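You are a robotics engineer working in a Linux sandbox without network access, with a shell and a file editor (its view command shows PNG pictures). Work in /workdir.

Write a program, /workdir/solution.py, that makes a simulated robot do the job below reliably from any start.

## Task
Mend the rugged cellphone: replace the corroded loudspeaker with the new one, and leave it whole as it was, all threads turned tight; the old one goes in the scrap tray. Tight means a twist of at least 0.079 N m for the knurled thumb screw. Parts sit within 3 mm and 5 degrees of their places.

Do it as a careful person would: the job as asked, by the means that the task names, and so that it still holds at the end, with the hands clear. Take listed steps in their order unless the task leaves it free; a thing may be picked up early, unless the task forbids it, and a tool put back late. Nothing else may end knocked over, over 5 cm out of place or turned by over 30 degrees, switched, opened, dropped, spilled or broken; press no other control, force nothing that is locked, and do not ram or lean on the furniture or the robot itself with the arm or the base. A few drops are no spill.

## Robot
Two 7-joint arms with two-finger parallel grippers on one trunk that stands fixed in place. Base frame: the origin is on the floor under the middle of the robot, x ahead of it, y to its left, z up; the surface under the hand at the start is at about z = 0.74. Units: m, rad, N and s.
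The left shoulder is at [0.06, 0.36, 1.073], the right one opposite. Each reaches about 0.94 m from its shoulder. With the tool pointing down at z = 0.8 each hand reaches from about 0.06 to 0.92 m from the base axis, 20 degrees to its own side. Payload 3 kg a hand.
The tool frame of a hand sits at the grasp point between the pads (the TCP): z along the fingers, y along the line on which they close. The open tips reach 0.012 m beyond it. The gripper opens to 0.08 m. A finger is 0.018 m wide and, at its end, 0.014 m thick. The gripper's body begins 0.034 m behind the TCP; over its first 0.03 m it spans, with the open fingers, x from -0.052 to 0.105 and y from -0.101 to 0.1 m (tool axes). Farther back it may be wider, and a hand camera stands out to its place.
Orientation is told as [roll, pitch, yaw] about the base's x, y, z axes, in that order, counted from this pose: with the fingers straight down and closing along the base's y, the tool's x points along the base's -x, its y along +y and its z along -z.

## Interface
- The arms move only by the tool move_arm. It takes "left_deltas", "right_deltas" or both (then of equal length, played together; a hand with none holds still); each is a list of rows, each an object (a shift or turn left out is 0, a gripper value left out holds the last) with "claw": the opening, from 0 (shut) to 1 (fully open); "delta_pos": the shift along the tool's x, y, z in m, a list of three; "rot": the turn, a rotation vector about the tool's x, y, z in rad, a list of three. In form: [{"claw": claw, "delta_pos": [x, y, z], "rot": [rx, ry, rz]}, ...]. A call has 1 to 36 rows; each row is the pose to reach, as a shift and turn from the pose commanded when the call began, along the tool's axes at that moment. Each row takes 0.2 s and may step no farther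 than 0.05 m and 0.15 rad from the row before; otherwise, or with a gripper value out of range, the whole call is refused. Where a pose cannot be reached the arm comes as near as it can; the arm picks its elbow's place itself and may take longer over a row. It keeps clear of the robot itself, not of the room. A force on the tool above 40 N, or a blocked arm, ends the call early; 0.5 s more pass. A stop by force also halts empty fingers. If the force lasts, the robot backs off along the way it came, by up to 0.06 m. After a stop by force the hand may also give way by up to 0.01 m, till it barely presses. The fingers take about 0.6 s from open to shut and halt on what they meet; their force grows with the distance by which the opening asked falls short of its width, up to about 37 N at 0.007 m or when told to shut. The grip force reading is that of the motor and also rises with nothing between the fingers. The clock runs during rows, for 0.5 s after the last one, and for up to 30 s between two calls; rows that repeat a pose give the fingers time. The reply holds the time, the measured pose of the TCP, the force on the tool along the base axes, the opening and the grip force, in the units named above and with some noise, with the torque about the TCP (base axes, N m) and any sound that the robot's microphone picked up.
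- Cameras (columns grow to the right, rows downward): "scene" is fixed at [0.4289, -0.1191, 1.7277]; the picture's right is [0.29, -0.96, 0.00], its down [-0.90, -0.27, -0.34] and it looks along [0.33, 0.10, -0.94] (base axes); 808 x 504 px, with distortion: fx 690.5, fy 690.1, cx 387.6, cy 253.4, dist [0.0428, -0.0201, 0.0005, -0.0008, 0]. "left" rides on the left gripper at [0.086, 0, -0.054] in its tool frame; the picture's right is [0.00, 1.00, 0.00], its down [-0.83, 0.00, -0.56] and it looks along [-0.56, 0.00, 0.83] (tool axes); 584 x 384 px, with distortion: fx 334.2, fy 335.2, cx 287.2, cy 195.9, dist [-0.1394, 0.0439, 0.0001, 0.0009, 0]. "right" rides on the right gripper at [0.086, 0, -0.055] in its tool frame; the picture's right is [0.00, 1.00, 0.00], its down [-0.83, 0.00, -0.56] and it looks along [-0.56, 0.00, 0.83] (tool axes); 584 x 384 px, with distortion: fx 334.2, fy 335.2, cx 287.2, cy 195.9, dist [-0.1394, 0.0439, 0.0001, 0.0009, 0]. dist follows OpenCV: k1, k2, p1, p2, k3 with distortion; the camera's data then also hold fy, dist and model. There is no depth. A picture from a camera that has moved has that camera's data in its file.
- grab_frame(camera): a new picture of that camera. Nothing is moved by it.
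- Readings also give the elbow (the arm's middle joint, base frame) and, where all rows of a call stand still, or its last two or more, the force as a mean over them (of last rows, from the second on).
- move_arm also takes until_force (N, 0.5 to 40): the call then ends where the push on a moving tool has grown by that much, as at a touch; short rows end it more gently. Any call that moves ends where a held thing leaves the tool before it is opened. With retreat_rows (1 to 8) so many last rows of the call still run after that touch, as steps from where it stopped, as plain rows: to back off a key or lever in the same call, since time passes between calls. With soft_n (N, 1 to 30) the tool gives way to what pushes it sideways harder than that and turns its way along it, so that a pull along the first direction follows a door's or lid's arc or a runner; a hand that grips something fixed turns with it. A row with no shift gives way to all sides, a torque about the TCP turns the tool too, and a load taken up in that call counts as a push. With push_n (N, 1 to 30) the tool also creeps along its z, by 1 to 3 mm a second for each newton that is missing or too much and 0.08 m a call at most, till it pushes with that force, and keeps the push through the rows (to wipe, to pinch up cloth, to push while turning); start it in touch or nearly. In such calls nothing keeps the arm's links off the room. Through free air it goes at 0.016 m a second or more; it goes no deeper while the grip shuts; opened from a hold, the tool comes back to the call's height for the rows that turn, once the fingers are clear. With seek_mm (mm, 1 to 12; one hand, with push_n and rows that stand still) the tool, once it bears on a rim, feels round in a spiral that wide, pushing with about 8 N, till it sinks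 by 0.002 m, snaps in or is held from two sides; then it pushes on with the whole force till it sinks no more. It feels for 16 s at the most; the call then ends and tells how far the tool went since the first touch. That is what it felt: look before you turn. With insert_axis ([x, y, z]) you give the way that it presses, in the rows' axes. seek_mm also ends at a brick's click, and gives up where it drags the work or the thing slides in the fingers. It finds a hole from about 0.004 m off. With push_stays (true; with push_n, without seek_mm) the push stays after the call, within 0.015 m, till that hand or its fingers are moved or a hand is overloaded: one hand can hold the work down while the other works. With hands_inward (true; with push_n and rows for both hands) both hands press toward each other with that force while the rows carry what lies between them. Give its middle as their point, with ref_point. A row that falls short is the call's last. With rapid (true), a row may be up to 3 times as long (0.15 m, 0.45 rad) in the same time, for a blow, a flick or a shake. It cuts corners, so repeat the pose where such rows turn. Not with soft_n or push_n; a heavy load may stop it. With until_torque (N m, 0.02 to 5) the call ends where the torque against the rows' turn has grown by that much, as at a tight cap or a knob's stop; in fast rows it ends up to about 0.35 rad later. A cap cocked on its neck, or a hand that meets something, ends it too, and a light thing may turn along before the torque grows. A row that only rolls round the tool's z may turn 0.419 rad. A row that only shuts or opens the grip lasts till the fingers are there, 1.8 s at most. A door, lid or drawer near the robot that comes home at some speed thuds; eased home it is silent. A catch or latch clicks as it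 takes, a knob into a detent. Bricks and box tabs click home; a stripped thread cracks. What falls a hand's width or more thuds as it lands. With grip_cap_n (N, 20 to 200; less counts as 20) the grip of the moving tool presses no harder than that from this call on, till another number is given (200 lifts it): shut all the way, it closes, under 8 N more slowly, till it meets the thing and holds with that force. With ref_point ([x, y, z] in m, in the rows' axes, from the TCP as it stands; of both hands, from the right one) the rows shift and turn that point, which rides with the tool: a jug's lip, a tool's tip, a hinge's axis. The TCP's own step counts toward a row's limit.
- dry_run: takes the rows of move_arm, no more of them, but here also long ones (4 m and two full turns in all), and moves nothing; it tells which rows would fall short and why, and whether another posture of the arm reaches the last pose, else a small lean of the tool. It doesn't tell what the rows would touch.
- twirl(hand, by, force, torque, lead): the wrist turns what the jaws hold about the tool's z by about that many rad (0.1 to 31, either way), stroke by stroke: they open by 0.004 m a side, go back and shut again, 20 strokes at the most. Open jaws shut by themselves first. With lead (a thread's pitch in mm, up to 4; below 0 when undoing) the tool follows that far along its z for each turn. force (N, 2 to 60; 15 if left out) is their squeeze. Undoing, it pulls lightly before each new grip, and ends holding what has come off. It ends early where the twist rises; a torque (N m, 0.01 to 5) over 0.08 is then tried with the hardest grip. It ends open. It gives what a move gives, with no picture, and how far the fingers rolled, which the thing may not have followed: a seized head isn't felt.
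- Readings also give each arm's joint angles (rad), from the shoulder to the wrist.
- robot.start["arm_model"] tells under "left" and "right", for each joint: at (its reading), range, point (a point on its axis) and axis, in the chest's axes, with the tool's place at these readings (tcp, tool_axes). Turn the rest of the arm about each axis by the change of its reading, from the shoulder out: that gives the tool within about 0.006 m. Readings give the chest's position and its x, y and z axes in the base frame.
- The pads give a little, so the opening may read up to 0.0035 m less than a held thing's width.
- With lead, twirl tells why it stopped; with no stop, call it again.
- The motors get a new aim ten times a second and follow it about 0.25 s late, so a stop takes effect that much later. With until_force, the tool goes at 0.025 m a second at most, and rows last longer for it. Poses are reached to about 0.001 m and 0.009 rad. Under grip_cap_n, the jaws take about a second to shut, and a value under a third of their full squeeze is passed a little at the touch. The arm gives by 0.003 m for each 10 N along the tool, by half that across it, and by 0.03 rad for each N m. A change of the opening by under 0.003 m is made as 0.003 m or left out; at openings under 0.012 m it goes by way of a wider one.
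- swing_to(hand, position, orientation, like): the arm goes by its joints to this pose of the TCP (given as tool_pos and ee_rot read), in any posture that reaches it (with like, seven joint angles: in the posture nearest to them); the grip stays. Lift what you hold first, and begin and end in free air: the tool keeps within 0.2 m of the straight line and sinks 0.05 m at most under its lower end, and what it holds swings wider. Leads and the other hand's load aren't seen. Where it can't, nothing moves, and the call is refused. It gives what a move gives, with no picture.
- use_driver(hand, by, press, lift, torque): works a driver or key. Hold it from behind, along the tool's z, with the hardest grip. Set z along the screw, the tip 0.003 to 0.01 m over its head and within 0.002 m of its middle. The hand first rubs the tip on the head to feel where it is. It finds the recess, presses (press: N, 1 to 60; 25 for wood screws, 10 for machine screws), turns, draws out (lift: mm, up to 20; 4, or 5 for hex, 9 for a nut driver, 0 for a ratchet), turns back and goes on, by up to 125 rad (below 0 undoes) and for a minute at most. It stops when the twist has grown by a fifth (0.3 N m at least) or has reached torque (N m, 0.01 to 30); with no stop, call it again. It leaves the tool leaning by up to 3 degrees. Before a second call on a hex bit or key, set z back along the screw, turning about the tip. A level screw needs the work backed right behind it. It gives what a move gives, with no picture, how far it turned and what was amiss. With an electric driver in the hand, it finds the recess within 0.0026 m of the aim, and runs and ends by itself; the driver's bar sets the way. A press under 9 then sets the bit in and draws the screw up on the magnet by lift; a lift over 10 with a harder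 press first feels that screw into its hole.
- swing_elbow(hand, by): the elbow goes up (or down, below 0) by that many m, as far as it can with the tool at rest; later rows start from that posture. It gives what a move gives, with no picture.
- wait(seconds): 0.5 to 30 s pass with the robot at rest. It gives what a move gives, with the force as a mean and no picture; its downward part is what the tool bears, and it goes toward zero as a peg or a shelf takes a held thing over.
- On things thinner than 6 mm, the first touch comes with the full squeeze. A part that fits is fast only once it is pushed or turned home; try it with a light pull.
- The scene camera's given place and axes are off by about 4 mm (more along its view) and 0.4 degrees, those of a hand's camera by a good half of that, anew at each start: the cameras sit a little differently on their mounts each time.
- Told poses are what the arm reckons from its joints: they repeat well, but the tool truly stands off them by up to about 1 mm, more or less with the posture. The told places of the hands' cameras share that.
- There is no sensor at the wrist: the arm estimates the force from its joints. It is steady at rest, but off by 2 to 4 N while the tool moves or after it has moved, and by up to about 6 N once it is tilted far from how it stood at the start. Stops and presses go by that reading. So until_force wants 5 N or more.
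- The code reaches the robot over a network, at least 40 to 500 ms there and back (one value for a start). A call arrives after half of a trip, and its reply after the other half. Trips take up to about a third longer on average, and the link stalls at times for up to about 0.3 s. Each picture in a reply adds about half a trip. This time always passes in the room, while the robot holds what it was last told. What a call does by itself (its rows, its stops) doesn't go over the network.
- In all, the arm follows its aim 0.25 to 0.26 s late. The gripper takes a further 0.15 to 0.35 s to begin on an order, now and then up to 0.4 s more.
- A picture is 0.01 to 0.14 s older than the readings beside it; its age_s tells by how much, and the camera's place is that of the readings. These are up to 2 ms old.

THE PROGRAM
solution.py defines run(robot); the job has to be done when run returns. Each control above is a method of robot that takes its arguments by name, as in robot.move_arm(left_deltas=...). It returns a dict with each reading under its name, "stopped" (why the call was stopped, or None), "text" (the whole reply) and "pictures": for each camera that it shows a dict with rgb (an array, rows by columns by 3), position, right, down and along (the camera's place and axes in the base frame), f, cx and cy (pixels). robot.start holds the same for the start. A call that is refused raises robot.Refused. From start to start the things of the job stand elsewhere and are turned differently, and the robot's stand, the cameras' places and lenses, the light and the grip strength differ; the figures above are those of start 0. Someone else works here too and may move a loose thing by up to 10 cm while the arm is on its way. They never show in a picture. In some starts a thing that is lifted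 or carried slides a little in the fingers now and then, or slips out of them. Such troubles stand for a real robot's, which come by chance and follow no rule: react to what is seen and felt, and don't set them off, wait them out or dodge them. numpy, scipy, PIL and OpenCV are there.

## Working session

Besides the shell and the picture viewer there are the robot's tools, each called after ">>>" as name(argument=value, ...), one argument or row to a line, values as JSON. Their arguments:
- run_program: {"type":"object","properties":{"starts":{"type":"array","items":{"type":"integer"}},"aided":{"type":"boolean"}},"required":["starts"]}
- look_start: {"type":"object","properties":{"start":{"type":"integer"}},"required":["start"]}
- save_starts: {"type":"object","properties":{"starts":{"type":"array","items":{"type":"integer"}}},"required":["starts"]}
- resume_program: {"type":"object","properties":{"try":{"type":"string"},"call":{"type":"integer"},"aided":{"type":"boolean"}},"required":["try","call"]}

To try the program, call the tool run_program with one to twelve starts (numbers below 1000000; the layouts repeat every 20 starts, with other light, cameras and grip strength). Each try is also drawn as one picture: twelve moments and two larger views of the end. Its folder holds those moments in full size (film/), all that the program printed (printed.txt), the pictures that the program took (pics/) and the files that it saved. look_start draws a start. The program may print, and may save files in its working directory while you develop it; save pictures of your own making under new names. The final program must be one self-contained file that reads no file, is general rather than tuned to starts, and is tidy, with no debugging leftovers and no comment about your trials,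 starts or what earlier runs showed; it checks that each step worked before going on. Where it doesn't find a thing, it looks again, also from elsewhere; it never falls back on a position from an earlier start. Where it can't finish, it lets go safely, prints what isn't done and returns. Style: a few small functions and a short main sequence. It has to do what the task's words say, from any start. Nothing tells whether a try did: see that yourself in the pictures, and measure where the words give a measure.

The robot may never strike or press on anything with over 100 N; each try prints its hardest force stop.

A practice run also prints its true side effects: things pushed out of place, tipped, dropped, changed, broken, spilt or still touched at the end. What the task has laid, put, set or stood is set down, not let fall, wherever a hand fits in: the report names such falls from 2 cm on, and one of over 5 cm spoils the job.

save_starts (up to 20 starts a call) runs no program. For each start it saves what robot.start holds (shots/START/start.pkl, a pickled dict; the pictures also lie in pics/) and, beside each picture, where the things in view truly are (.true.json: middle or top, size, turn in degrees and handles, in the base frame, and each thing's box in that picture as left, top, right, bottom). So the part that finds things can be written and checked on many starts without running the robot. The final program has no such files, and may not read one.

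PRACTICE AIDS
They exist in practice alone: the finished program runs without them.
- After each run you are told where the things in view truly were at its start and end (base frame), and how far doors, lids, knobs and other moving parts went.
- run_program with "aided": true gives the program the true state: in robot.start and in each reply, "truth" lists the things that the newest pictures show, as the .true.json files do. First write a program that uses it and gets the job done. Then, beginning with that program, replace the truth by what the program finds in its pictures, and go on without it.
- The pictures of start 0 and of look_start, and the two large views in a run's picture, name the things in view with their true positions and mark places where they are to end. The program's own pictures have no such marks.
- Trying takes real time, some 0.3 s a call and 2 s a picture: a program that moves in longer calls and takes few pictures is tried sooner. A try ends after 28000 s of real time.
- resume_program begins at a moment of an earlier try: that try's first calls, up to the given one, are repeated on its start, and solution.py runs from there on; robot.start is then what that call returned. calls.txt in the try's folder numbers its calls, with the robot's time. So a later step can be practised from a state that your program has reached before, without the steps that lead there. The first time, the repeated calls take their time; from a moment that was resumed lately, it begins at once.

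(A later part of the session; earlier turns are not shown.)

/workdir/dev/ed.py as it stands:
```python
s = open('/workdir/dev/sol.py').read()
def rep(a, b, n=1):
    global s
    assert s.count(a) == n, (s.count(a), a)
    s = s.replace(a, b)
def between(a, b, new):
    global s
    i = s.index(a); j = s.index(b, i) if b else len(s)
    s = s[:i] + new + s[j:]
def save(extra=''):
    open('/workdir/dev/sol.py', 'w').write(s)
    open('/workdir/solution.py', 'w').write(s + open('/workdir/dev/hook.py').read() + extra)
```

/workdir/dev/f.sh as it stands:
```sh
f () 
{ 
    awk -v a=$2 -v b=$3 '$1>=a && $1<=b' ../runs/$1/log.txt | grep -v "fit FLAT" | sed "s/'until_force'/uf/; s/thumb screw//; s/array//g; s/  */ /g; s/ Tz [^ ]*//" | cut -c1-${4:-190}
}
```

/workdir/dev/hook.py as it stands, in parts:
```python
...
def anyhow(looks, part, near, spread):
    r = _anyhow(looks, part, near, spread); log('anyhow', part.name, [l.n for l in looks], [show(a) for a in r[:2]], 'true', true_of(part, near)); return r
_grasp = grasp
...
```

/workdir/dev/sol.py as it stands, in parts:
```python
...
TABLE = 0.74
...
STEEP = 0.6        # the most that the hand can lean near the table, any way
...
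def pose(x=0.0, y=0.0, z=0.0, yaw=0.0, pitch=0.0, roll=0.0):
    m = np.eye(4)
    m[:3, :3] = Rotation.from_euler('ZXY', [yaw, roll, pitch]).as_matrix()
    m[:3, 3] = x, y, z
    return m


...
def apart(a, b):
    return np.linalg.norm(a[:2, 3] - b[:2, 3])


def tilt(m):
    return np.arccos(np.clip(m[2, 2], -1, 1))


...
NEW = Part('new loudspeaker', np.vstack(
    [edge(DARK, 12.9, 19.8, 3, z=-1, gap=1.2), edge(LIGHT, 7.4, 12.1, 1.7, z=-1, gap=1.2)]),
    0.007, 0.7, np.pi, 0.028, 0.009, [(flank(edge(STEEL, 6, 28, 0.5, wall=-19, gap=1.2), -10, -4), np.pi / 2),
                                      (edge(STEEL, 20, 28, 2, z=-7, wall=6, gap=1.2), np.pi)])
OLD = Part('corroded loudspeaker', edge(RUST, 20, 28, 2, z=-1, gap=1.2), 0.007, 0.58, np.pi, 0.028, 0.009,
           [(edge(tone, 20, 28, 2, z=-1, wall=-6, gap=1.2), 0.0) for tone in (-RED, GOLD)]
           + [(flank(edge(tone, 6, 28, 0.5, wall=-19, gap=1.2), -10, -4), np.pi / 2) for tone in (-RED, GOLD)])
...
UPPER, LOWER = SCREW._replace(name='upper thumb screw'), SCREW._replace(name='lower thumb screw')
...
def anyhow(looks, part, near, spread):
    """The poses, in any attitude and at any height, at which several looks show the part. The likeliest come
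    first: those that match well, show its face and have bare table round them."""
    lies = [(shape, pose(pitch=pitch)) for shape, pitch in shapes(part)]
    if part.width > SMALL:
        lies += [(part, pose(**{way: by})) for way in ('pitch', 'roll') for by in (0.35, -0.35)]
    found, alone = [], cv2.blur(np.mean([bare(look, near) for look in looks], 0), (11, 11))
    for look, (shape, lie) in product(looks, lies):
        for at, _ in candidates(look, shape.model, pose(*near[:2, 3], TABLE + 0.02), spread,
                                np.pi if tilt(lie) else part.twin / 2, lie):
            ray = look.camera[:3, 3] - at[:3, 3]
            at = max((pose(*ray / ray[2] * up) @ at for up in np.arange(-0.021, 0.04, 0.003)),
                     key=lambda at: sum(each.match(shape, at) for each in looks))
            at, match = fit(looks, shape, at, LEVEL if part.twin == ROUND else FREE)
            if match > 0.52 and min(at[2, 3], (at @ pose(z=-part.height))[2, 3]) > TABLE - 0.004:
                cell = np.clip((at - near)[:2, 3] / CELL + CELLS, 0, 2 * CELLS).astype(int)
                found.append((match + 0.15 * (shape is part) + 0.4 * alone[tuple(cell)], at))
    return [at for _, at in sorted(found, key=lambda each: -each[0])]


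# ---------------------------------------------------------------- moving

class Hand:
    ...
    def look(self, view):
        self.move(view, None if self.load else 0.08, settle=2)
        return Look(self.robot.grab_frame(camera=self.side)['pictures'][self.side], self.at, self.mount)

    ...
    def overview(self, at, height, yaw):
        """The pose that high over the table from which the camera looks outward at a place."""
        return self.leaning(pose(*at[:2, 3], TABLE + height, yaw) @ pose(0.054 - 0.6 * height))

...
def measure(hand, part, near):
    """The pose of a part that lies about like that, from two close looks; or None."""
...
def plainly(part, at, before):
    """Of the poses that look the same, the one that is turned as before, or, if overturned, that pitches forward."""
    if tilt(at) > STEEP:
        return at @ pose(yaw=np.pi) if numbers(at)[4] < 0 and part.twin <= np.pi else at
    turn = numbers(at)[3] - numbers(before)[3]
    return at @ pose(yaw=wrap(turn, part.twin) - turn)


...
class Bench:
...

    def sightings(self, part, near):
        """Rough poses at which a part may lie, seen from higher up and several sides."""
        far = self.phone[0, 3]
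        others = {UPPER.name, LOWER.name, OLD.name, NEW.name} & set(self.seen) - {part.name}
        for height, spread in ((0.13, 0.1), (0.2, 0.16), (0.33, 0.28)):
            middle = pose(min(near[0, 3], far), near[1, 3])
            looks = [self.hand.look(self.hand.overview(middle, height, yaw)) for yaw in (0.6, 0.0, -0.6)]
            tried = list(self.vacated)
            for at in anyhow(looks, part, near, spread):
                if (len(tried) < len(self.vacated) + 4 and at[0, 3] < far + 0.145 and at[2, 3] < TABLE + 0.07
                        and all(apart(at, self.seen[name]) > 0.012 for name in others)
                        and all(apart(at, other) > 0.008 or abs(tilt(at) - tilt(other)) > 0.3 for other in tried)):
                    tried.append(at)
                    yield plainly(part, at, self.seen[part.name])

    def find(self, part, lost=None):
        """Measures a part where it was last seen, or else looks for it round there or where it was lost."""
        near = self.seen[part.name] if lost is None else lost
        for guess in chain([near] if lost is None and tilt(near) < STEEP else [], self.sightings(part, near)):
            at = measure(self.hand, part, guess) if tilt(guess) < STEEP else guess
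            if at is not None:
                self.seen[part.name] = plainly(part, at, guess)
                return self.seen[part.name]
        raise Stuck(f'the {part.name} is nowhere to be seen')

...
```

```bash
cd /workdir/dev; python - <<'E'
from ed import *
rep('''    """The poses, in any attitude and at any height, at which several looks show the part. The likeliest come
    first: those that match well, show its face and have bare table round them."""''',
'''    """The poses, in any attitude and at any height, at which several looks show the part, each with a score
    that is high where it matches well, shows its face and has bare table round it; the best first."""''')
rep("    return [at for _, at in sorted(found, key=lambda each: -each[0])]\n\n\n# ---", "    return sorted(found, key=lambda each: -each[0])\n\n\n# ---")
between("    def sightings(", "    def find(", '''    def sightings(self, part, near):
        """Rough poses at which a part may lie, seen from higher up and several sides; the doubtful ones last."""
        far, doubtful = self.phone[0, 3], []
        others = {UPPER.name, LOWER.name, OLD.name, NEW.name} & set(self.seen) - {part.name}
        for height, spread in ((0.13, 0.1), (0.2, 0.16), (0.33, 0.28)):
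            middle = pose(min(near[0, 3], far), near[1, 3])
            looks = [self.hand.look(self.hand.overview(middle, height, yaw)) for yaw in (0.6, 0.0, -0.6)]
            tried = list(self.vacated)
            for score, at in anyhow(looks, part, near, spread):
                if (len(tried) < len(self.vacated) + 4 and at[0, 3] < far + 0.145 and at[2, 3] < TABLE + 0.07
                        and all(apart(at, self.seen[name]) > 0.012 for name in others)
                        and all(apart(at, other) > 0.008 or abs(tilt(at) - tilt(other)) > 0.3 for other in tried)):
                    tried.append(at)
                    if tilt(at) < STEEP or score > 0.85:
                        yield at
                    else:
                        doubtful.append((score, at))
        if doubtful:
            yield max(doubtful, key=lambda each: each[0])[1]

''')
rep('''            at = measure(self.hand, part, guess) if tilt(guess) < STEEP else guess
''', '''            guess = plainly(part, guess, self.seen[part.name])
            at = measure(self.hand, part, guess) if tilt(guess) < STEEP else guess
''')
save()
E
sed -i "s/\[show(a) for a in r\[:2\]\]/[(round(float(q), 2), show(a)) for q, a in r[:2]]/" hook.py
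sed -i "s/found = anyhow(\(.*\))$/found = [a for _, a in anyhow(\1)]/" t12.py; grep -n "found =" t12.py
python -c "
from ed import *
save()"
```

```text
21:    found = [a for _, a in anyhow(looks, part, pose(tr[0] / 1000 - 0.03, tr[1] / 1000 - 0.02), 0.11)]
```

>>> run_program(
  starts=[80,81,82,83,84,85,86,87,88,89,90,91],
  aided=true,
)

```text
start 80: the program ran to its end; ended at 1462 s after 491 calls; force stops 0; side effects: none; picture: runs/035_start80/film.png
truly, at the start (base frame, m): new loudspeaker middle [0.803, -0.219, 0.755], turned -98.0 degrees; yellow rear shell middle [0.708, 0.01, 0.771], turned -90.0 degrees; knurled thumb screw middle [0.708, 0.065, 0.782], turned -90.0 degrees; knurled thumb screw middle [0.708, -0.045, 0.782], turned -90.0 degrees; scrap tray top [0.638, -0.23, 0.744], turned -90.0 degrees; scrap tray middle [0.638, -0.23, 0.751], turned -90.0 degrees; screw stand middle [0.788, 0.21, 0.746], turned -90.0 degrees; rugged cellphone middle [0.708, 0.01, 0.766], turned -90.0 degrees; spare part rest middle [0.803, -0.219, 0.746], turned -98.0 degrees
truly, at the end (base frame, m): yellow rear shell middle [0.708, 0.01, 0.771], turned -90.0 degrees; knurled thumb screw middle [0.708, 0.065, 0.782], turned -146.0 degrees; knurled thumb screw middle [0.708, -0.045, 0.782], turned -131.0 degrees; corroded loudspeaker middle [0.639, -0.23, 0.747], turned 180.0 degrees; scrap tray top [0.638, -0.23, 0.744], turned -90.0 degrees; scrap tray middle [0.638, -0.23, 0.751], turned -90.0 degrees
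calls 491 looks 109 t 1461.9

start 81: the program ran to its end; ended at 1530 s after 538 calls; force stops 0; side effects: none; picture: runs/035_start81/film.png
truly, at the start (base frame, m): new loudspeaker middle [0.687, -0.163, 0.755], turned -75.0 degrees; yellow rear shell middle [0.658, 0.11, 0.771], turned -90.0 degrees; knurled thumb screw middle [0.658, 0.165, 0.782], turned -90.0 degrees; knurled thumb screw middle [0.658, 0.055, 0.782], turned -90.0 degrees; scrap tray top [0.619, -0.053, 0.744], turned -173.0 degrees; rugged cellphone middle [0.658, 0.11, 0.766], turned -90.0 degrees; spare part rest middle [0.687, -0.163, 0.746], turned -75.0 degrees; scrap tray middle [0.619, -0.053, 0.751], turned -173.0 degrees; screw stand middle [0.738, 0.31, 0.746], turned -90.0 degrees
truly, at the end (base frame, m): yellow rear shell middle [0.658, 0.109, 0.771], turned -90.0 degrees; knurled thumb screw middle [0.658, 0.165, 0.782], turned 36.0 degrees; knurled thumb screw middle [0.658, 0.055, 0.782], turned -137.0 degrees; corroded loudspeaker middle [0.619, -0.053, 0.747], turned -83.0 degrees; scrap tray top [0.619, -0.053, 0.744], turned -173.0 degrees; black thumb nut middle [0.553, 0.686, 0.753], turned -90.0 degrees; screw stand middle [0.737, 0.31, 0.746], turned -89.0 degrees; spare part rest middle [0.687, -0.163, 0.746], turned -75.0 degrees; module board middle [0.653, -0.675, 0.746], turned -90.0 degrees; rugged cellphone middle [0.658, 0.11, 0.766], turned -90.0 degrees
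calls 538 looks 117 t 1530.3

start 82: the program ran to its end; ended at 1767 s after 690 calls; force stops 0; side effects: none; picture: runs/035_start82/film.png
truly, at the start (base frame, m): new loudspeaker middle [0.62, -0.175, 0.755], turned -82.0 degrees; yellow rear shell middle [0.558, 0.01, 0.771], turned -90.0 degrees; knurled thumb screw middle [0.558, 0.065, 0.782], turned -90.0 degrees; knurled thumb screw middle [0.558, -0.045, 0.782], turned -90.0 degrees; scrap tray top [0.488, -0.23, 0.744], turned -90.0 degrees; scrap tray middle [0.488, -0.23, 0.751], turned -90.0 degrees; spare part rest middle [0.62, -0.175, 0.746], turned -82.0 degrees; screw stand middle [0.638, 0.21, 0.746], turned -90.0 degrees; rugged cellphone middle [0.558, 0.01, 0.766], turned -90.0 degrees; leaflet middle [0.818, 0.089, 0.873], turned -79.0 degrees
truly, at the end (base frame, m): yellow rear shell middle [0.558, 0.01, 0.771], turned -90.0 degrees; knurled thumb screw middle [0.558, 0.065, 0.782], turned -124.0 degrees; knurled thumb screw middle [0.558, -0.045, 0.782], turned -129.0 degrees; corroded loudspeaker middle [0.488, -0.231, 0.747], turned 180.0 degrees; scrap tray top [0.488, -0.23, 0.744], turned -90.0 degrees; scrap tray middle [0.488, -0.23, 0.751], turned -90.0 degrees; screw stand middle [0.639, 0.211, 0.746], turned -90.0 degrees; spare part rest middle [0.62, -0.175, 0.746], turned -82.0 degrees
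calls 690 looks 135 t 1767.1

start 83: the program ran to its end; ended at 1554 s after 517 calls; force stops 0; side effects: none; picture: runs/035_start83/film.png
truly, at the start (base frame, m): new loudspeaker middle [0.648, -0.125, 0.755], turned -96.0 degrees; yellow rear shell middle [0.608, 0.16, 0.771], turned -90.0 degrees; knurled thumb screw middle [0.608, 0.215, 0.782], turned -90.0 degrees; knurled thumb screw middle [0.608, 0.105, 0.782], turned -90.0 degrees; scrap tray top [0.549, -0.005, 0.744], turned 158.0 degrees; spare part rest middle [0.648, -0.125, 0.746], turned -96.0 degrees; scrap tray middle [0.549, -0.005, 0.751], turned 158.0 degrees; rugged cellphone middle [0.608, 0.16, 0.766], turned -90.0 degrees; screw stand middle [0.688, 0.36, 0.746], turned -90.0 degrees
truly, at the end (base frame, m): yellow rear shell middle [0.608, 0.16, 0.771], turned -90.0 degrees; knurled thumb screw middle [0.608, 0.215, 0.782], turned -130.0 degrees; knurled thumb screw middle [0.608, 0.105, 0.782], turned -141.0 degrees; corroded loudspeaker middle [0.549, -0.005, 0.747], turned -112.0 degrees; scrap tray top [0.549, -0.005, 0.744], turned 158.0 degrees; screw stand middle [0.688, 0.359, 0.746], turned -90.0 degrees; module board middle [0.603, -0.625, 0.746], turned -90.0 degrees; rugged cellphone middle [0.608, 0.16, 0.766], turned -90.0 degrees; spare part rest middle [0.648, -0.125, 0.746], turned -96.0 degrees
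The upper thumb screw is as tight as the fingers can turn it, which may not be enough.
calls 517 looks 110 t 1553.9

start 84: the program ran to its end; ended at 1690 s after 516 calls; force stops 0; side effects: none; picture: runs/035_start84/film.png
truly, at the start (base frame, m): new loudspeaker middle [0.694, -0.059, 0.755], turned -105.0 degrees; yellow rear shell middle [0.608, 0.11, 0.771], turned -90.0 degrees; knurled thumb screw middle [0.608, 0.165, 0.782], turned -90.0 degrees; knurled thumb screw middle [0.608, 0.055, 0.782], turned -90.0 degrees; scrap tray top [0.538, -0.13, 0.744], turned -90.0 degrees; scrap tray middle [0.538, -0.13, 0.751], turned -90.0 degrees; spare part rest middle [0.694, -0.059, 0.746], turned -105.0 degrees; screw stand middle [0.688, 0.31, 0.746], turned -90.0 degrees; rugged cellphone middle [0.608, 0.11, 0.766], turned -90.0 degrees
truly, at the end (base frame, m): yellow rear shell middle [0.608, 0.11, 0.771], turned -91.0 degrees; knurled thumb screw middle [0.608, 0.165, 0.782], turned -139.0 degrees; knurled thumb screw middle [0.608, 0.055, 0.782], turned -150.0 degrees; corroded loudspeaker middle [0.539, -0.13, 0.747], turned 0.0 degrees; scrap tray top [0.538, -0.13, 0.744], turned -90.0 degrees; screw stand middle [0.688, 0.31, 0.746], turned -90.0 degrees; scrap tray middle [0.538, -0.13, 0.751], turned -90.0 degrees; rugged cellphone middle [0.608, 0.11, 0.766], turned -90.0 degrees; module board middle [0.603, -0.675, 0.746], turned -90.0 degrees
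calls 516 looks 110 t 1689.9

start 85: the program ran to its end; ended at 1497 s after 502 calls; force stops 0; side effects: none; picture: runs/035_start85/film.png
truly, at the start (base frame, m): new loudspeaker middle [0.628, -0.073, 0.755], turned -86.0 degrees; yellow rear shell middle [0.658, 0.06, 0.771], turned -90.0 degrees; knurled thumb screw middle [0.658, 0.115, 0.782], turned -90.0 degrees; knurled thumb screw middle [0.658, 0.005, 0.782], turned -90.0 degrees; scrap tray top [0.588, -0.18, 0.744], turned -90.0 degrees; scrap tray middle [0.588, -0.18, 0.751], turned -90.0 degrees; screw stand middle [0.738, 0.26, 0.746], turned -90.0 degrees; rugged cellphone middle [0.658, 0.06, 0.766], turned -90.0 degrees; spare part rest middle [0.628, -0.073, 0.746], turned -86.0 degrees
truly, at the end (base frame, m): yellow rear shell middle [0.658, 0.059, 0.771], turned -91.0 degrees; knurled thumb screw middle [0.658, 0.115, 0.782], turned -134.0 degrees; knurled thumb screw middle [0.658, 0.005, 0.782], turned -147.0 degrees; corroded loudspeaker middle [0.589, -0.18, 0.747], turned 0.0 degrees; scrap tray top [0.588, -0.18, 0.744], turned -90.0 degrees; scrap tray middle [0.588, -0.18, 0.751], turned -90.0 degrees; screw stand middle [0.738, 0.26, 0.746], turned -90.0 degrees
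calls 502 looks 115 t 1497.2

start 86: the program ran to its end; ended at 1651 s after 493 calls; force stops 0; side effects: none; picture: runs/035_start86/film.png
truly, at the start (base frame, m): new loudspeaker middle [0.666, -0.048, 0.755], turned -55.0 degrees; yellow rear shell middle [0.608, 0.11, 0.771], turned -90.0 degrees; knurled thumb screw middle [0.608, 0.165, 0.782], turned -90.0 degrees; knurled thumb screw middle [0.608, 0.055, 0.782], turned -90.0 degrees; scrap tray top [0.538, -0.037, 0.744], turned 11.0 degrees; scrap tray middle [0.538, -0.037, 0.751], turned 11.0 degrees; screw stand middle [0.688, 0.31, 0.746], turned -90.0 degrees; spare part rest middle [0.666, -0.048, 0.746], turned -55.0 degrees; rugged cellphone middle [0.608, 0.11, 0.766], turned -90.0 degrees; leaflet middle [0.882, 0.107, 0.873], turned -94.0 degrees
truly, at the end (base frame, m): yellow rear shell middle [0.608, 0.11, 0.771], turned -90.0 degrees; knurled thumb screw middle [0.608, 0.165, 0.782], turned -121.0 degrees; knurled thumb screw middle [0.608, 0.055, 0.782], turned -133.0 degrees; corroded loudspeaker middle [0.538, -0.038, 0.747], turned -78.0 degrees; scrap tray top [0.538, -0.037, 0.744], turned 11.0 degrees; screw stand middle [0.688, 0.31, 0.746], turned -90.0 degrees; module board middle [0.603, -0.675, 0.746], turned -90.0 degrees; rugged cellphone middle [0.608, 0.11, 0.766], turned -90.0 degrees
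calls 493 looks 110 t 1650.5

start 87: the program ran to its end; ended at 1451 s after 489 calls; force stops 0; side effects: none; picture: runs/035_start87/film.png
truly, at the start (base frame, m): new loudspeaker middle [0.518, -0.182, 0.755], turned -75.0 degrees; yellow rear shell middle [0.558, 0.11, 0.771], turned -90.0 degrees; knurled thumb screw middle [0.558, 0.165, 0.782], turned -90.0 degrees; knurled thumb screw middle [0.558, 0.055, 0.782], turned -90.0 degrees; scrap tray top [0.513, -0.048, 0.744], turned -167.0 degrees; spare part rest middle [0.518, -0.182, 0.746], turned -75.0 degrees; screw stand middle [0.638, 0.31, 0.746], turned -90.0 degrees; scrap tray middle [0.513, -0.048, 0.751], turned -167.0 degrees; rugged cellphone middle [0.558, 0.11, 0.766], turned -90.0 degrees
truly, at the end (base frame, m): yellow rear shell middle [0.558, 0.11, 0.771], turned -90.0 degrees; knurled thumb screw middle [0.558, 0.165, 0.782], turned 56.0 degrees; knurled thumb screw middle [0.558, 0.055, 0.782], turned -138.0 degrees; corroded loudspeaker middle [0.512, -0.046, 0.747], turned -76.0 degrees; scrap tray top [0.513, -0.048, 0.744], turned -167.0 degrees; screw stand middle [0.638, 0.31, 0.746], turned -89.0 degrees; spare part rest middle [0.518, -0.182, 0.746], turned -75.0 degrees; black thumb nut middle [0.453, 0.686, 0.753], turned -90.0 degrees; module board middle [0.553, -0.675, 0.746], turned -90.0 degrees; rugged cellphone middle [0.558, 0.11, 0.766], turned -90.0 degrees; scrap tray middle [0.513, -0.048, 0.751], turned -167.0 degrees; red clamp bar middle [0.513, 0.77, 0.757], turned -90.0 degrees
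calls 489 looks 109 t 1451.0

start 88: the program ran to its end; ended at 1605 s after 509 calls; force stops 0; side effects: none; picture: runs/035_start88/film.png
truly, at the start (base frame, m): new loudspeaker middle [0.635, -0.104, 0.755], turned -95.0 degrees; yellow rear shell middle [0.608, 0.06, 0.771], turned -90.0 degrees; knurled thumb screw middle [0.608, 0.115, 0.782], turned -90.0 degrees; knurled thumb screw middle [0.608, 0.005, 0.782], turned -90.0 degrees; scrap tray top [0.538, -0.18, 0.744], turned -90.0 degrees; scrap tray middle [0.538, -0.18, 0.751], turned -90.0 degrees; screw stand middle [0.688, 0.26, 0.746], turned -90.0 degrees; spare part rest middle [0.635, -0.104, 0.746], turned -95.0 degrees; rugged cellphone middle [0.608, 0.06, 0.766], turned -90.0 degrees; leaflet middle [0.904, 0.094, 0.873], turned -93.0 degrees
truly, at the end (base frame, m): yellow rear shell middle [0.608, 0.06, 0.771], turned -90.0 degrees; knurled thumb screw middle [0.608, 0.115, 0.782], turned 55.0 degrees; knurled thumb screw middle [0.608, 0.005, 0.782], turned -125.0 degrees; corroded loudspeaker middle [0.537, -0.179, 0.747], turned 0.0 degrees; scrap tray top [0.538, -0.18, 0.744], turned -90.0 degrees; scrap tray middle [0.538, -0.18, 0.751], turned -90.0 degrees; screw stand middle [0.688, 0.26, 0.746], turned -90.0 degrees; spare part rest middle [0.635, -0.104, 0.746], turned -95.0 degrees; clamp rest middle [0.603, 0.72, 0.746], turned -90.0 degrees; module board middle [0.603, -0.725, 0.746], turned -90.0 degrees; rugged cellphone middle [0.608, 0.06, 0.766], turned -90.0 degrees
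The lower thumb screw is as tight as the fingers can turn it, which may not be enough.
calls 509 looks 110 t 1604.9

start 89: the program ran to its end; ended at 1408 s after 490 calls; force stops 0; side effects: none; picture: runs/035_start89/film.png
truly, at the start (base frame, m): new loudspeaker middle [0.7, -0.186, 0.755], turned -89.0 degrees; yellow rear shell middle [0.608, 0.06, 0.771], turned -90.0 degrees; knurled thumb screw middle [0.608, 0.115, 0.782], turned -90.0 degrees; knurled thumb screw middle [0.608, 0.005, 0.782], turned -90.0 degrees; scrap tray top [0.578, -0.123, 0.744], turned -97.0 degrees; screw stand middle [0.688, 0.26, 0.746], turned -90.0 degrees; rugged cellphone middle [0.608, 0.06, 0.766], turned -90.0 degrees; spare part rest middle [0.7, -0.186, 0.746], turned -89.0 degrees; scrap tray middle [0.578, -0.123, 0.751], turned -97.0 degrees; leaflet middle [0.883, 0.137, 0.873], turned -85.0 degrees
truly, at the end (base frame, m): yellow rear shell middle [0.608, 0.06, 0.771], turned -90.0 degrees; knurled thumb screw middle [0.608, 0.115, 0.782], turned -126.0 degrees; knurled thumb screw middle [0.608, 0.005, 0.782], turned -140.0 degrees; corroded loudspeaker middle [0.579, -0.123, 0.747], turned -7.0 degrees; scrap tray top [0.578, -0.123, 0.744], turned -97.0 degrees; screw stand middle [0.687, 0.26, 0.746], turned -90.0 degrees; scrap tray middle [0.578, -0.123, 0.751], turned -97.0 degrees; spare part rest middle [0.7, -0.186, 0.746], turned -89.0 degrees; module board middle [0.603, -0.725, 0.746], turned -90.0 degrees; rugged cellphone middle [0.608, 0.06, 0.766], turned -90.0 degrees
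calls 490 looks 109 t 1408.3

start 90: the program ran to its end; ended at 1611 s after 527 calls; force stops 0; side effects: none; picture: runs/035_start90/film.png
truly, at the start (base frame, m): new loudspeaker middle [0.752, -0.025, 0.755], turned -57.0 degrees; yellow rear shell middle [0.608, 0.11, 0.771], turned -90.0 degrees; knurled thumb screw middle [0.608, 0.165, 0.782], turned -90.0 degrees; knurled thumb screw middle [0.608, 0.055, 0.782], turned -90.0 degrees; scrap tray top [0.538, -0.13, 0.744], turned -90.0 degrees; scrap tray middle [0.538, -0.13, 0.751], turned -90.0 degrees; rugged cellphone middle [0.608, 0.11, 0.766], turned -90.0 degrees; screw stand middle [0.688, 0.31, 0.746], turned -90.0 degrees; spare part rest middle [0.752, -0.025, 0.746], turned -57.0 degrees
truly, at the end (base frame, m): yellow rear shell middle [0.608, 0.11, 0.771], turned -90.0 degrees; knurled thumb screw middle [0.608, 0.165, 0.782], turned 34.0 degrees; knurled thumb screw middle [0.608, 0.055, 0.782], turned -140.0 degrees; corroded loudspeaker middle [0.539, -0.09, 0.756], turned 176.0 degrees; scrap tray top [0.538, -0.13, 0.744], turned -90.0 degrees; screw stand middle [0.688, 0.309, 0.746], turned -90.0 degrees; scrap tray middle [0.538, -0.13, 0.751], turned -90.0 degrees; module board middle [0.603, -0.675, 0.746], turned -90.0 degrees; rugged cellphone middle [0.608, 0.11, 0.766], turned -90.0 degrees
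The lower thumb screw is as tight as the fingers can turn it, which may not be enough.
calls 527 looks 121 t 1610.6

start 91: the program ran to its end; ended at 1593 s after 514 calls; force stops 0; side effects: none; picture: runs/035_start91/film.png
truly, at the start (base frame, m): new loudspeaker middle [0.847, -0.166, 0.755], turned -124.0 degrees; yellow rear shell middle [0.758, 0.06, 0.771], turned -90.0 degrees; knurled thumb screw middle [0.758, 0.115, 0.782], turned -90.0 degrees; knurled thumb screw middle [0.758, 0.005, 0.782], turned -90.0 degrees; scrap tray top [0.688, -0.18, 0.744], turned -90.0 degrees; rugged cellphone middle [0.758, 0.06, 0.766], turned -90.0 degrees; scrap tray middle [0.688, -0.18, 0.751], turned -90.0 degrees; screw stand middle [0.838, 0.26, 0.746], turned -90.0 degrees; spare part rest middle [0.847, -0.166, 0.746], turned -124.0 degrees
truly, at the end (base frame, m): yellow rear shell middle [0.758, 0.06, 0.771], turned -90.0 degrees; knurled thumb screw middle [0.758, 0.115, 0.782], turned -157.0 degrees; knurled thumb screw middle [0.758, 0.005, 0.782], turned -134.0 degrees; corroded loudspeaker middle [0.687, -0.18, 0.747], turned 180.0 degrees; scrap tray top [0.688, -0.18, 0.744], turned -90.0 degrees; black thumb nut middle [0.653, 0.636, 0.753], turned -90.0 degrees; scrap tray middle [0.688, -0.18, 0.751], turned -90.0 degrees
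calls 514 looks 115 t 1593.0
```

```bash
cd /workdir/dev; python sm.py 035 | sed 's/HELD@[0-9]*:[01][.0-9]*\[[^]]*\]/H/g'
```

```text
035_start80 g36 |0 |1 ok0.3 |2 ok-0.9 |3 H ok-0.1 |4 H ok-1.3 |5 ok-0.2 |6 ok-0.0 |7 ok0.6 |8 ok-0.9 |9 H H ok-0.9 |10 ok-0.1 |11 ok0.2 t06 t08 t06 t08 t09 t08 t11 t12 t08 t06 t09 t12 t14 t08 t1 t07 |12 ok-0.1 t05 t05 t05 t07 t08 t14 t08 t09 t08 t15 t05 t07 t09 t08 t1 t08
035_start81 g31 |0 |1 H ok0.8x7 |2 ok1.9 |3 H ok0.4 |4 H ok-0.8 |5 ok0.0 |6 ok-0.1 low@227:loudspeaker=0.47 |7 seek[-0.9,-0.2,-2.4] ok-0.7 |8 seek[-1.3,0.1,-2.4] ok-0.6 |9 H ok-0.6 |10 ok0.1 |11 SLIP@342 any(z753,t1) ok-0.1 t05 t06 t16 t12 t11 t07 t1 t16 t04 t1 t12 t16 t1 t13 t08 t08 |12 ok0.0 t06 t06 t08 t07 t1 t09 t07 t07 t09 t07 t08 t08 t1 t09 t08 t07
035_start82 g42 |0 |1 H H H H H FAIL@100:12.2x8 H FAIL@139:11.9x8 H H FAIL@178:11.9x8 any(z750,t168) any(z750,t168) tumble@211 any(z749,t180) tumble@227 any(z748,t90) tumble@243 any(z746,t58) H ok-0.4 low@266:screw=0.75 |2 ok0.8x4 |3 ok0.5 |4 H ok-0.2 |5 ok0.9 |6 ok-0.1 |7 seek[-1.1,-0.5,-1.4] ok0.5 |8 ok0.3 |9 H ok-0.1 |10 H ok0.1 |11 ok0.3 t08 t05 t05 t09 t08 t07 t08 t1 t08 t09 t06 t11 t1 t1 t05 t09 |12 ok-0.0 t06 t07 t05 t08 t02 t07 t09 t11 t1 t08 t1 t06 t06 t09 t11 t09
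035_start83 g31 |0 |1 ok1.7 |2 ok2.7 |3 H ok0.4 |4 H ok-0.4 |5 ok0.1 |6 ok0.0 low@203:loudspeaker=0.44 |7 ok0.1 |8 ok-0.4 |9 H ok-0.6 |10 H ok-0.0 |11 ok0.3 t01 t05 t06 t13 t09 t08 t02 t09 t09 t12 t07 t11 t11 t1 t02 t09 t01 t06 t0 t09 t1 t06 t03 t02 |12 ok0.1 t07 t08 t08 t07 t08 t12 t06 t1 t08 t11 t08 t08 t07 t09 t09 t09
     The upper thumb screw is as tight as the fingers can turn it, which may not be enough.
035_start84 g44 |0 |1 H H H H ok0.7x7 |2 ok1.1 |3 H ok0.2 |4 H ok-0.5 |5 ok0.5 |6 ok0.3 low@227:loudspeaker=0.54 |7 ok0.6 |8 seek[-1.3,0.9,0.1] ok-0.1 |9 H ok-0.7 |10 H ok0.2 |11 ok0.4 t06 t07 t15 t14 t07 t1 t12 t11 t11 t11 t13 t11 t12 t12 t11 t11 |12 ok0.2 t06 t08 t07 t07 t08 t09 t06 t08 t08 t06 t1 t07 t09 t11 t08 t1
035_start85 g37 |0 |1 H ok2.8 |2 H ok1.6 |3 ok0.1 |4 H ok-0.5 |5 ok0.2 |6 ok-0.3 low@203:loudspeaker=0.53 |7 ok0.7 |8 low@235:frame=0.45 any(z743,t0) seek[-1.2,0.9,-0.5] ok-0.9 |9 H ok-0.6 |10 H ok0.3 |11 ok0.4 t03 t06 t09 t08 t15 t0 t08 t08 t07 t02 t12 t14 t05 t13 t16 t11 |12 ok1.1 t13 t02 t09 t17 t08 t09 t1 t09 t08 t07 t09 t1 t1 t09 t1 t11
035_start86 g35 |0 |1 ok2.2 |2 H ok2.7 |3 ok0.3 |4 H ok-0.3 |5 ok0.3 |6 ok0.0 low@203:loudspeaker=0.37 |7 seek[-1.3,0.0,-1.7] ok0.6 |8 ok-0.1 |9 H ok-0.4 |10 ok0.3 |11 ok1.1 t07 t06 t03 t07 t11 t09 t09 t08 t08 t08 t15 t1 t11 t09 t09 t14 |12 ok0.3 t04 t08 t07 t05 t15 t11 t06 t05 t11 t08 t12 t11 t12 t14 t01 t07
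035_start87 g33 |0 |1 H ok-0.2 |2 ok0.1 |3 ok0.6 |4 H ok-0.4 |5 ok0.3 |6 ok-2.1 |7 ok0.7 |8 ok0.1 |9 H ok-0.1 |10 ok0.6 |11 ok0.4 t03 t06 t06 t1 t09 t1 t11 t08 t07 t09 t12 t11 t1 t09 t04 t1 |12 ok0.3 t07 t05 t07 t06 t1 t14 t13 t15 t09 t08 t05 t1 t12 t1 t08 t07
035_start88 g39 |0 |1 ok1.5 |2 H ok1.9 |3 ok0.2 |4 H ok-0.7 |5 ok0.2 |6 ok-1.5 low@203:loudspeaker=0.54 |7 ok0.5 |8 ok0.1 |9 H ok-0.5 |10 H ok0.4 |11 ok1.1 t19 t05 t08 t2 t05 t0 t08 t03 t09 t05 t12 t1 t04 t01 t12 t09 t1 t11 |12 ok-0.3 t07 t07 t09 t03 t04 t06 t05 t1 t15 t02 t03 t01 t09 t04 t1 t08 t07 t11 t1 t16
     The lower thumb screw is as tight as the fingers can turn it, which may not be enough.
035_start89 g42 |0 |1 ok3.1 |2 ok1.7 |3 ok-0.3 |4 H ok-1.0 |5 ok0.3 |6 ok-0.1 |7 H ok0.5 |8 ok0.0 |9 H H ok-1.1 |10 H ok-0.5 |11 ok0.3 t04 t24 t1 t06 t14 t16 t14 t06 t06 t16 t09 t06 t13 t07 t06 t03 |12 ok0.6 t07 t06 t08 t09 t06 t09 t14 t13 t09 t1 t05 t0 t11 t14 t09 t07
035_start90 g37 |0 |1 ok3.4 |2 H ok2.1 |3 ok0.4 |4 H ok-0.4 |5 ok-0.1 |6 low@184:tray=0.65 seek[-2.3,1.3,0.0] FAIL@198:17.9 low@203:tray=0.77 seek[-3.4,-1.2,-0.1] FAIL@208:19.4 seek[-0.4,0.4,-0.3] FAIL@218:16.1 any(z756,t43) |7 ok0.9 |8 ok-0.2 |9 H ok-0.6 |10 any(z750,t0) H ok-0.1 |11 ok-0.0 t05 t06 t06 t06 t1 t12 t1 t09 t08 t06 t1 t1 t19 t16 t15 t08 |12 ok1.6 t06 t06 t05 t1 t09 t0 t08 t08 t15 t08 t08 t07 t07 t04 t1 t04
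     The lower thumb screw is as tight as the fingers can turn it, which may not be enough.
035_start91 g45 |0 |1 ok2.7 |2 ok0.4 |3 H ok0.3 |4 H ok-0.4 |5 ok0.4 |6 ok0.4 |7 ok1.0 ok0.6 |8 ok0.0 |9 H ok-0.6 |10 H ok0.4 |11 H ok0.0 t06 t06 t07 t08 t09 t09 t1 t11 t1 t12 t1 t1 t12 t16 t1 t13 |12 ok0.3 t05 t09 t07 t05 t04 t1 t1 t09 t12 t08 t13 t09 t08 t08 t1 t05
```

```bash
cd /workdir/dev; . f.sh; grep -E "sighted|fit (LOOSE|FLAT) scrap|put corr|put done" ../runs/035_start90/log.txt | awk '$1<230' | cut -c1-220; echo; grep -E "sighted screw|fit (LOOSE|FLAT) screw stand|insert|put done|HELD" ../runs/035_start82/log.txt | awk '$1<105' | cut -c1-200; f 035_start82 66 84 150
```

```text
   3     3.9 sighted rear shell [607.9 110.9 781.0 -89.9   0.0  -0.0] true [608, 110, 771, -90.0, 0]
  23    37.5 sighted screw stand [689.1 311.1 742.0   0.3   0.0  -0.0] true [688, 310, 746, -90.0, 0]
  41    70.8 sighted scrap tray [ 540.7 -132.3  762.0 -179.9   -0.0    0.0] true [538, -130, 751, -90.0, 0]
  43    73.2 sighted spare part rest [753.2 -26.4 743.0 -57.0  -0.0   0.0] true [752, -25, 746, -57.0, 0]
  72   312.6 put done True dz 3.4 taps 1 true [688, 335, 757, 97.0, 0]
 106   547.0 put done True dz 2.1 taps 1 true [688, 284, 756, -97.0, 0]
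 129   591.4 put done True dz 0.4 true [484, 109, 750, 0.0, 0]
 152   636.1 put done True dz -0.4 true [504, 18, 744, 41.0, 0]
 174   676.3 put done True dz -0.1 true [500, 210, 743, -43.0, 0]
 184   690.3   fit LOOSE scrap tray [53, 54] [ 538.4 -129.9  761.0 -179.6   -0.1    0.6] 0.65 step [ 0.9  0.2 -0.5  0.6 -0.1  0.1] true [538, -130, 751, -90.0, 0]
 184   690.3   fit FLAT scrap tray [53, 54] [ 538.6 -130.0  762.0 -179.8   -0.0   -0.0] 0.67 step [-0.2  0.1 -0.0 -0.0 -0.0 -0.1] true [538, -130, 751, -90.0, 0]
 195   711.9 put corroded loudspeaker grip [ 0.3  0.0 -8.5 -0.0 -0.1  0.0] goal [ 538.6 -130.0  751.0 -179.8   -0.0   -0.0]
 198   734.0 put done False dz 17.9 true [553, -77, 766, -155.0, 1]
 203   738.3   fit LOOSE scrap tray [58, 59] [ 538.0 -130.2  760.3 -179.5   -0.0    1.8] 0.77 step [ 0.7 -0.3 -1.7  1.8 -0.0  0.4] true [538, -130, 751, -90.0, 0]
 203   738.3   fit FLAT scrap tray [58, 59] [ 538.1 -130.8  760.3 -179.9    0.0    0.0] 0.47 step [-0.1  0.6  0.0  0.0  0.0 -0.4] true [538, -130, 751, -90.0, 0]
 205   739.6 put corroded loudspeaker grip [ 0.3  0.0 -8.5 -0.0 -0.1  0.0] goal [ 538.1 -130.8  749.3 -179.9    0.0    0.0]
 208   762.9 put done False dz 19.4 true [541, -83, 766, -169.0, 0]
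 213   767.1   fit LOOSE scrap tray [61, 62] [ 539.3 -130.4  763.3  179.7   -0.6   -1.5] 0.83 step [-0.6  0.4  1.2 -1.5 -0.6 -0.3] true [538, -130, 751, -90.0, 0]
 213   767.1   fit FLAT scrap tray [61, 62] [ 539.3 -130.1  763.3 -179.8    0.0   -0.0] 0.56 step [ 0.0 -0.3 -0.0 -0.0  0.0  0.5] true [538, -130, 751, -90.0, 0]
 215   768.4 put corroded loudspeaker grip [ 0.3  0.0 -8.5 -0.0 -0.1  0.0] goal [ 539.3 -130.1  752.3 -179.8    0.0   -0.0]
 218   791.9 put done False dz 16.1 true [537, -85, 765, -172.0, 0]

  23    33.3 sighted screw stand [640.1 210.8 742.0   0.1   0.0   0.0] true [638, 210, 746, -90.0, 0]
  48    72.1   fit LOOSE screw stand [21, 22] [638.0 209.9 742.1   0.1   0.4   0.1] 1.0 step [-0.2 -0.0  0.3  0.1  0.4  0.0] true [638, 210, 746, -90.0, 0]
  48    72.1   fit FLAT screw stand [21, 22] [638.0 209.9 742.0  -0.0   0.0   0.0] 1.0 step [ 0.0  0.0 -0.0  0.0  0.0 -0.1] true [638, 210, 746, -90.0, 0]
  68   275.1 insert grip [-0.5  0.0 -0.0 -0.0  0.0  0.0] goal [638.0 234.9 762.5  -0.0   0.0   0.0]
  68   275.1   fit HELD thumb screw [25] [635.5 209.4 811.6   0.1  -0.1  -0.1] 0.9 step [-1.9  0.1  0.0  0.0  0.0  0.0] true [638, 209, 803, -83.0, 1]
  72   283.9   fit HELD thumb screw [25] [635.4 209.4 811.7   0.1  -0.1  -0.1] 0.9 step [-0.1  0.0  0.0 -0.0  0.0  0.0] true [641, 235, 766, -83.0, 1]
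  76   288.0   fit HELD thumb screw [25] [635.3 209.3 811.7   0.1  -0.1  -0.1] 0.9 step [-0.1 -0.0  0.0 -0.0  0.0  0.0] true [641, 235, 765, -83.0, 1]
  80   292.2   fit HELD thumb screw [25] [635.2 209.3 811.8   0.1  -0.1  -0.1] 0.9 step [-0.1 -0.0  0.0  0.0  0.0  0.0] true [642, 235, 766, -83.0, 1]
  84   296.5   fit HELD thumb screw [25] [634.5 211.2 812.6   0.1  -0.1  -0.1] 0.8 step [-0.7  1.9  0.0  0.0  0.0  0.0] true [640, 236, 766, -82.0, 1]
  88   300.6   fit HELD thumb screw [25] [636.0 212.5 811.8   0.1  -0.1  -0.1] 0.7 step [ 1.5  1.2 -0.0  0.0 -0.0  0.0] true [642, 231, 766, -82.0, 1]
  92   304.8   fit HELD thumb screw [25] [635.0 213.3 811.7   0.1  -0.1  -0.1] 0.7 step [0.5 2.0 0.0 0.0 0.0 0.0] true [642, 234, 766, -82.0, 1]
  96   309.1   fit HELD thumb screw [25] [634.4 213.8 812.3   0.1  -0.1  -0.1] 0.9 step [-0.1  2.6  0.0  0.0  0.0  0.0] true [640, 232, 766, -82.0, 1]
 100   313.2 put done False dz 12.2 taps 8 true [643, 230, 766, -82.0, 1]
 66 269.5 move_ l 2 {uf: 20} [557.8 65.3 811.1 101.9 0.0 0.4] F [-2.2 0.9 2.1] w 0.0148 g 40.5 
 67 275.1 move_ l 25 [637.9 209.3 811.6 0.1 -0.1 -0.1] F [-1.0 -1.1 1.7] w 0.0148 g 41.0 
 68 275.1 insert grip [-0.5 0.0 -0.0 -0.0 0.0 0.0] goal [638.0 234.9 762.5 -0.0 0.0 0.0]
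 68 275.1 fit HELD [25] [635.5 209.4 811.6 0.1 -0.1 -0.1] 0.9 step [-1.9 0.1 0.0 0.0 0.0 0.0] true [638, 209, 803, -83.0, 1]
 69 276.6 move_ l 4 [640.6 234.6 811.8 0.1 -0.1 -0.1] F [-1.5 -0.4 0.1] w 0.0148 g 40.9 
 70 281.2 move_ l 20 {uf: 6} [640.7 234.8 772.1 0.1 -0.1 -0.1] F [-0.6 0.0 1.7] w 0.0148 g 40.2 
 71 283.1 move_ l 15 {uf: 6} [640.5 234.9 770.9 0.1 -0.1 -0.1] F [-0.7 -0.2 0.8] w 0.0148 g 41.5 STOP 
 72 283.9 move_ l 1 [640.5 234.8 775.0 0.1 -0.1 -0.1] F [-0.8 -0.1 0.8] w 0.0148 g 40.9 
 72 283.9 fit HELD [25] [635.4 209.4 811.7 0.1 -0.1 -0.1] 0.9 step [-0.1 0.0 0.0 -0.0 0.0 0.0] true [641, 235, 766, -83.0, 1]
 73 284.7 move_ l 1 [640.6 234.7 775.0 0.1 -0.1 -0.1] F [-0.7 0.0 1.0] w 0.0148 g 41.0 
 74 285.7 move_ l 2 {uf: 6} [640.8 234.6 771.6 0.1 -0.1 -0.1] F [-1.9 -0.2 1.0] w 0.0148 g 40.8 
 75 287.2 move_ l 15 {uf: 6} [640.6 234.9 770.9 0.1 -0.1 -0.1] F [-1.7 -0.1 0.9] w 0.0148 g 41.2 STOP 
 76 288.0 move_ l 1 [640.5 234.8 774.2 0.1 -0.1 -0.1] F [-0.8 -0.9 0.8] w 0.0148 g 41.5 
 76 288.0 fit HELD [25] [635.3 209.3 811.7 0.1 -0.1 -0.1] 0.9 step [-0.1 -0.0 0.0 -0.0 0.0 0.0] true [641, 235, 765, -83.0, 1]
 77 288.8 move_ l 1 [641.7 234.1 775.0 0.1 -0.1 -0.1] F [-0.6 -0.9 0.1] w 0.0148 g 41.3 
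 78 289.8 move_ l 2 {uf: 6} [642.1 235.0 771.3 0.1 -0.1 -0.1] F [-0.8 -0.6 0.3] w 0.0148 g 40.9 
 79 291.4 move_ l 15 {uf: 6} [641.9 235.1 770.8 0.1 -0.1 -0.1] F [-0.9 0.2 0.1] w 0.0148 g 41.0 STOP 
 80 292.2 move_ l 1 [642.0 235.2 775.2 0.1 -0.1 -0.1] F [-0.3 -0.2 0.5] w 0.0148 g 40.7 
 80 292.2 fit HELD [25] [635.2 209.3 811.8 0.1 -0.1 -0.1] 0.9 step [-0.1 -0.0 0.0 0.0 0.0 0.0] true [642, 235, 766, -83.0, 1]
 81 293.0 move_ l 1 [640.0 235.9 775.1 0.1 -0.1 -0.1] F [-1.3 0.3 0.8] w 0.0148 g 41.1 
 82 294.0 move_ l 2 {uf: 6} [639.2 236.2 771.9 0.1 -0.1 -0.1] F [-0.7 -0.2 1.5] w 0.0148 g 41.5 
 83 295.8 move_ l 15 {uf: 6} [639.3 235.4 770.0 0.1 -0.1 -0.1] F [-0.6 0.0 1.6] w 0.0148 g 41.8 STOP 
 84 296.5 move_ l 1 [639.2 235.6 774.5 0.1 -0.1 -0.1] F [-0.1 -0.1 1.7] w 0.0148 g 40.5 
 84 296.5 fit HELD [25] [634.5 211.2 812.6 0.1 -0.1 -0.1] 0.8 step [-0.7 1.9 0.0 0.0 0.0 0.0] true [640, 236, 766, -82.0, 1]
```

```bash
cd /workdir/dev; for s in 83 88 90; do grep -E " twist [-0-9]" ../runs/035_start$s/log.txt | awk '{printf "%s/%s ", $4, $8}'; echo; done
```

```text
-0.01/-88.0, 0.05/-91.0, 0.06/-95.0, 0.13/-98.0, 0.09/-102.0, 0.08/-105.0, 0.02/-109.0, 0.09/-113.0, 0.09/-114.0, 0.12/-115.0, 0.07/-116.0, 0.11/-117.0, 0.11/-119.0, 0.1/-120.0, -0.02/-122.0, 0.09/-122.0, 0.01/-123.0, 0.06/-124.0, 0.0/-126.0, 0.09/-127.0, 0.1/-128.0, 0.06/-128.0, 0.03/-129.0, -0.02/-130.0, 0.07/-110.0, 0.08/-115.0, 0.08/-120.0, 0.07/-125.0, 0.08/-127.0, 0.12/-128.0, 0.06/-129.0, 0.1/-130.0, 0.08/-132.0, 0.11/-133.0, 0.08/-135.0, 0.08/-136.0, 0.07/-137.0, 0.09/-138.0, 0.09/-139.0, 0.09/-141.0, 
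0.19/88.0, 0.05/84.0, 0.08/79.0, 0.2/74.0, 0.05/71.0, 0.0/68.0, 0.08/66.0, 0.03/66.0, 0.09/65.0, 0.05/64.0, 0.12/62.0, 0.1/61.0, 0.04/60.0, -0.01/60.0, 0.12/59.0, 0.09/57.0, 0.1/56.0, 0.11/55.0, 0.07/-92.0, 0.07/-98.0, 0.09/-102.0, 0.03/-104.0, 0.04/-104.0, 0.06/-105.0, 0.05/-107.0, 0.1/-110.0, 0.15/-113.0, 0.02/-114.0, 0.03/-115.0, 0.01/-116.0, 0.09/-117.0, 0.04/-118.0, 0.1/-120.0, 0.08/-121.0, 0.07/-121.0, 0.11/-122.0, 0.1/-123.0, 0.16/-125.0, 
0.05/68.0, 0.06/63.0, 0.06/59.0, 0.06/55.0, 0.1/51.0, 0.12/47.0, 0.1/44.0, 0.09/41.0, 0.08/40.0, 0.06/39.0, 0.1/39.0, 0.1/38.0, 0.19/36.0, 0.16/35.0, 0.15/34.0, 0.08/34.0, 0.06/-110.0, 0.06/-115.0, 0.05/-120.0, 0.1/-124.0, 0.09/-126.0, 0.0/-126.0, 0.08/-127.0, 0.08/-129.0, 0.15/-131.0, 0.08/-133.0, 0.08/-134.0, 0.07/-135.0, 0.07/-136.0, 0.04/-137.0, 0.1/-139.0, 0.04/-140.0, 
```

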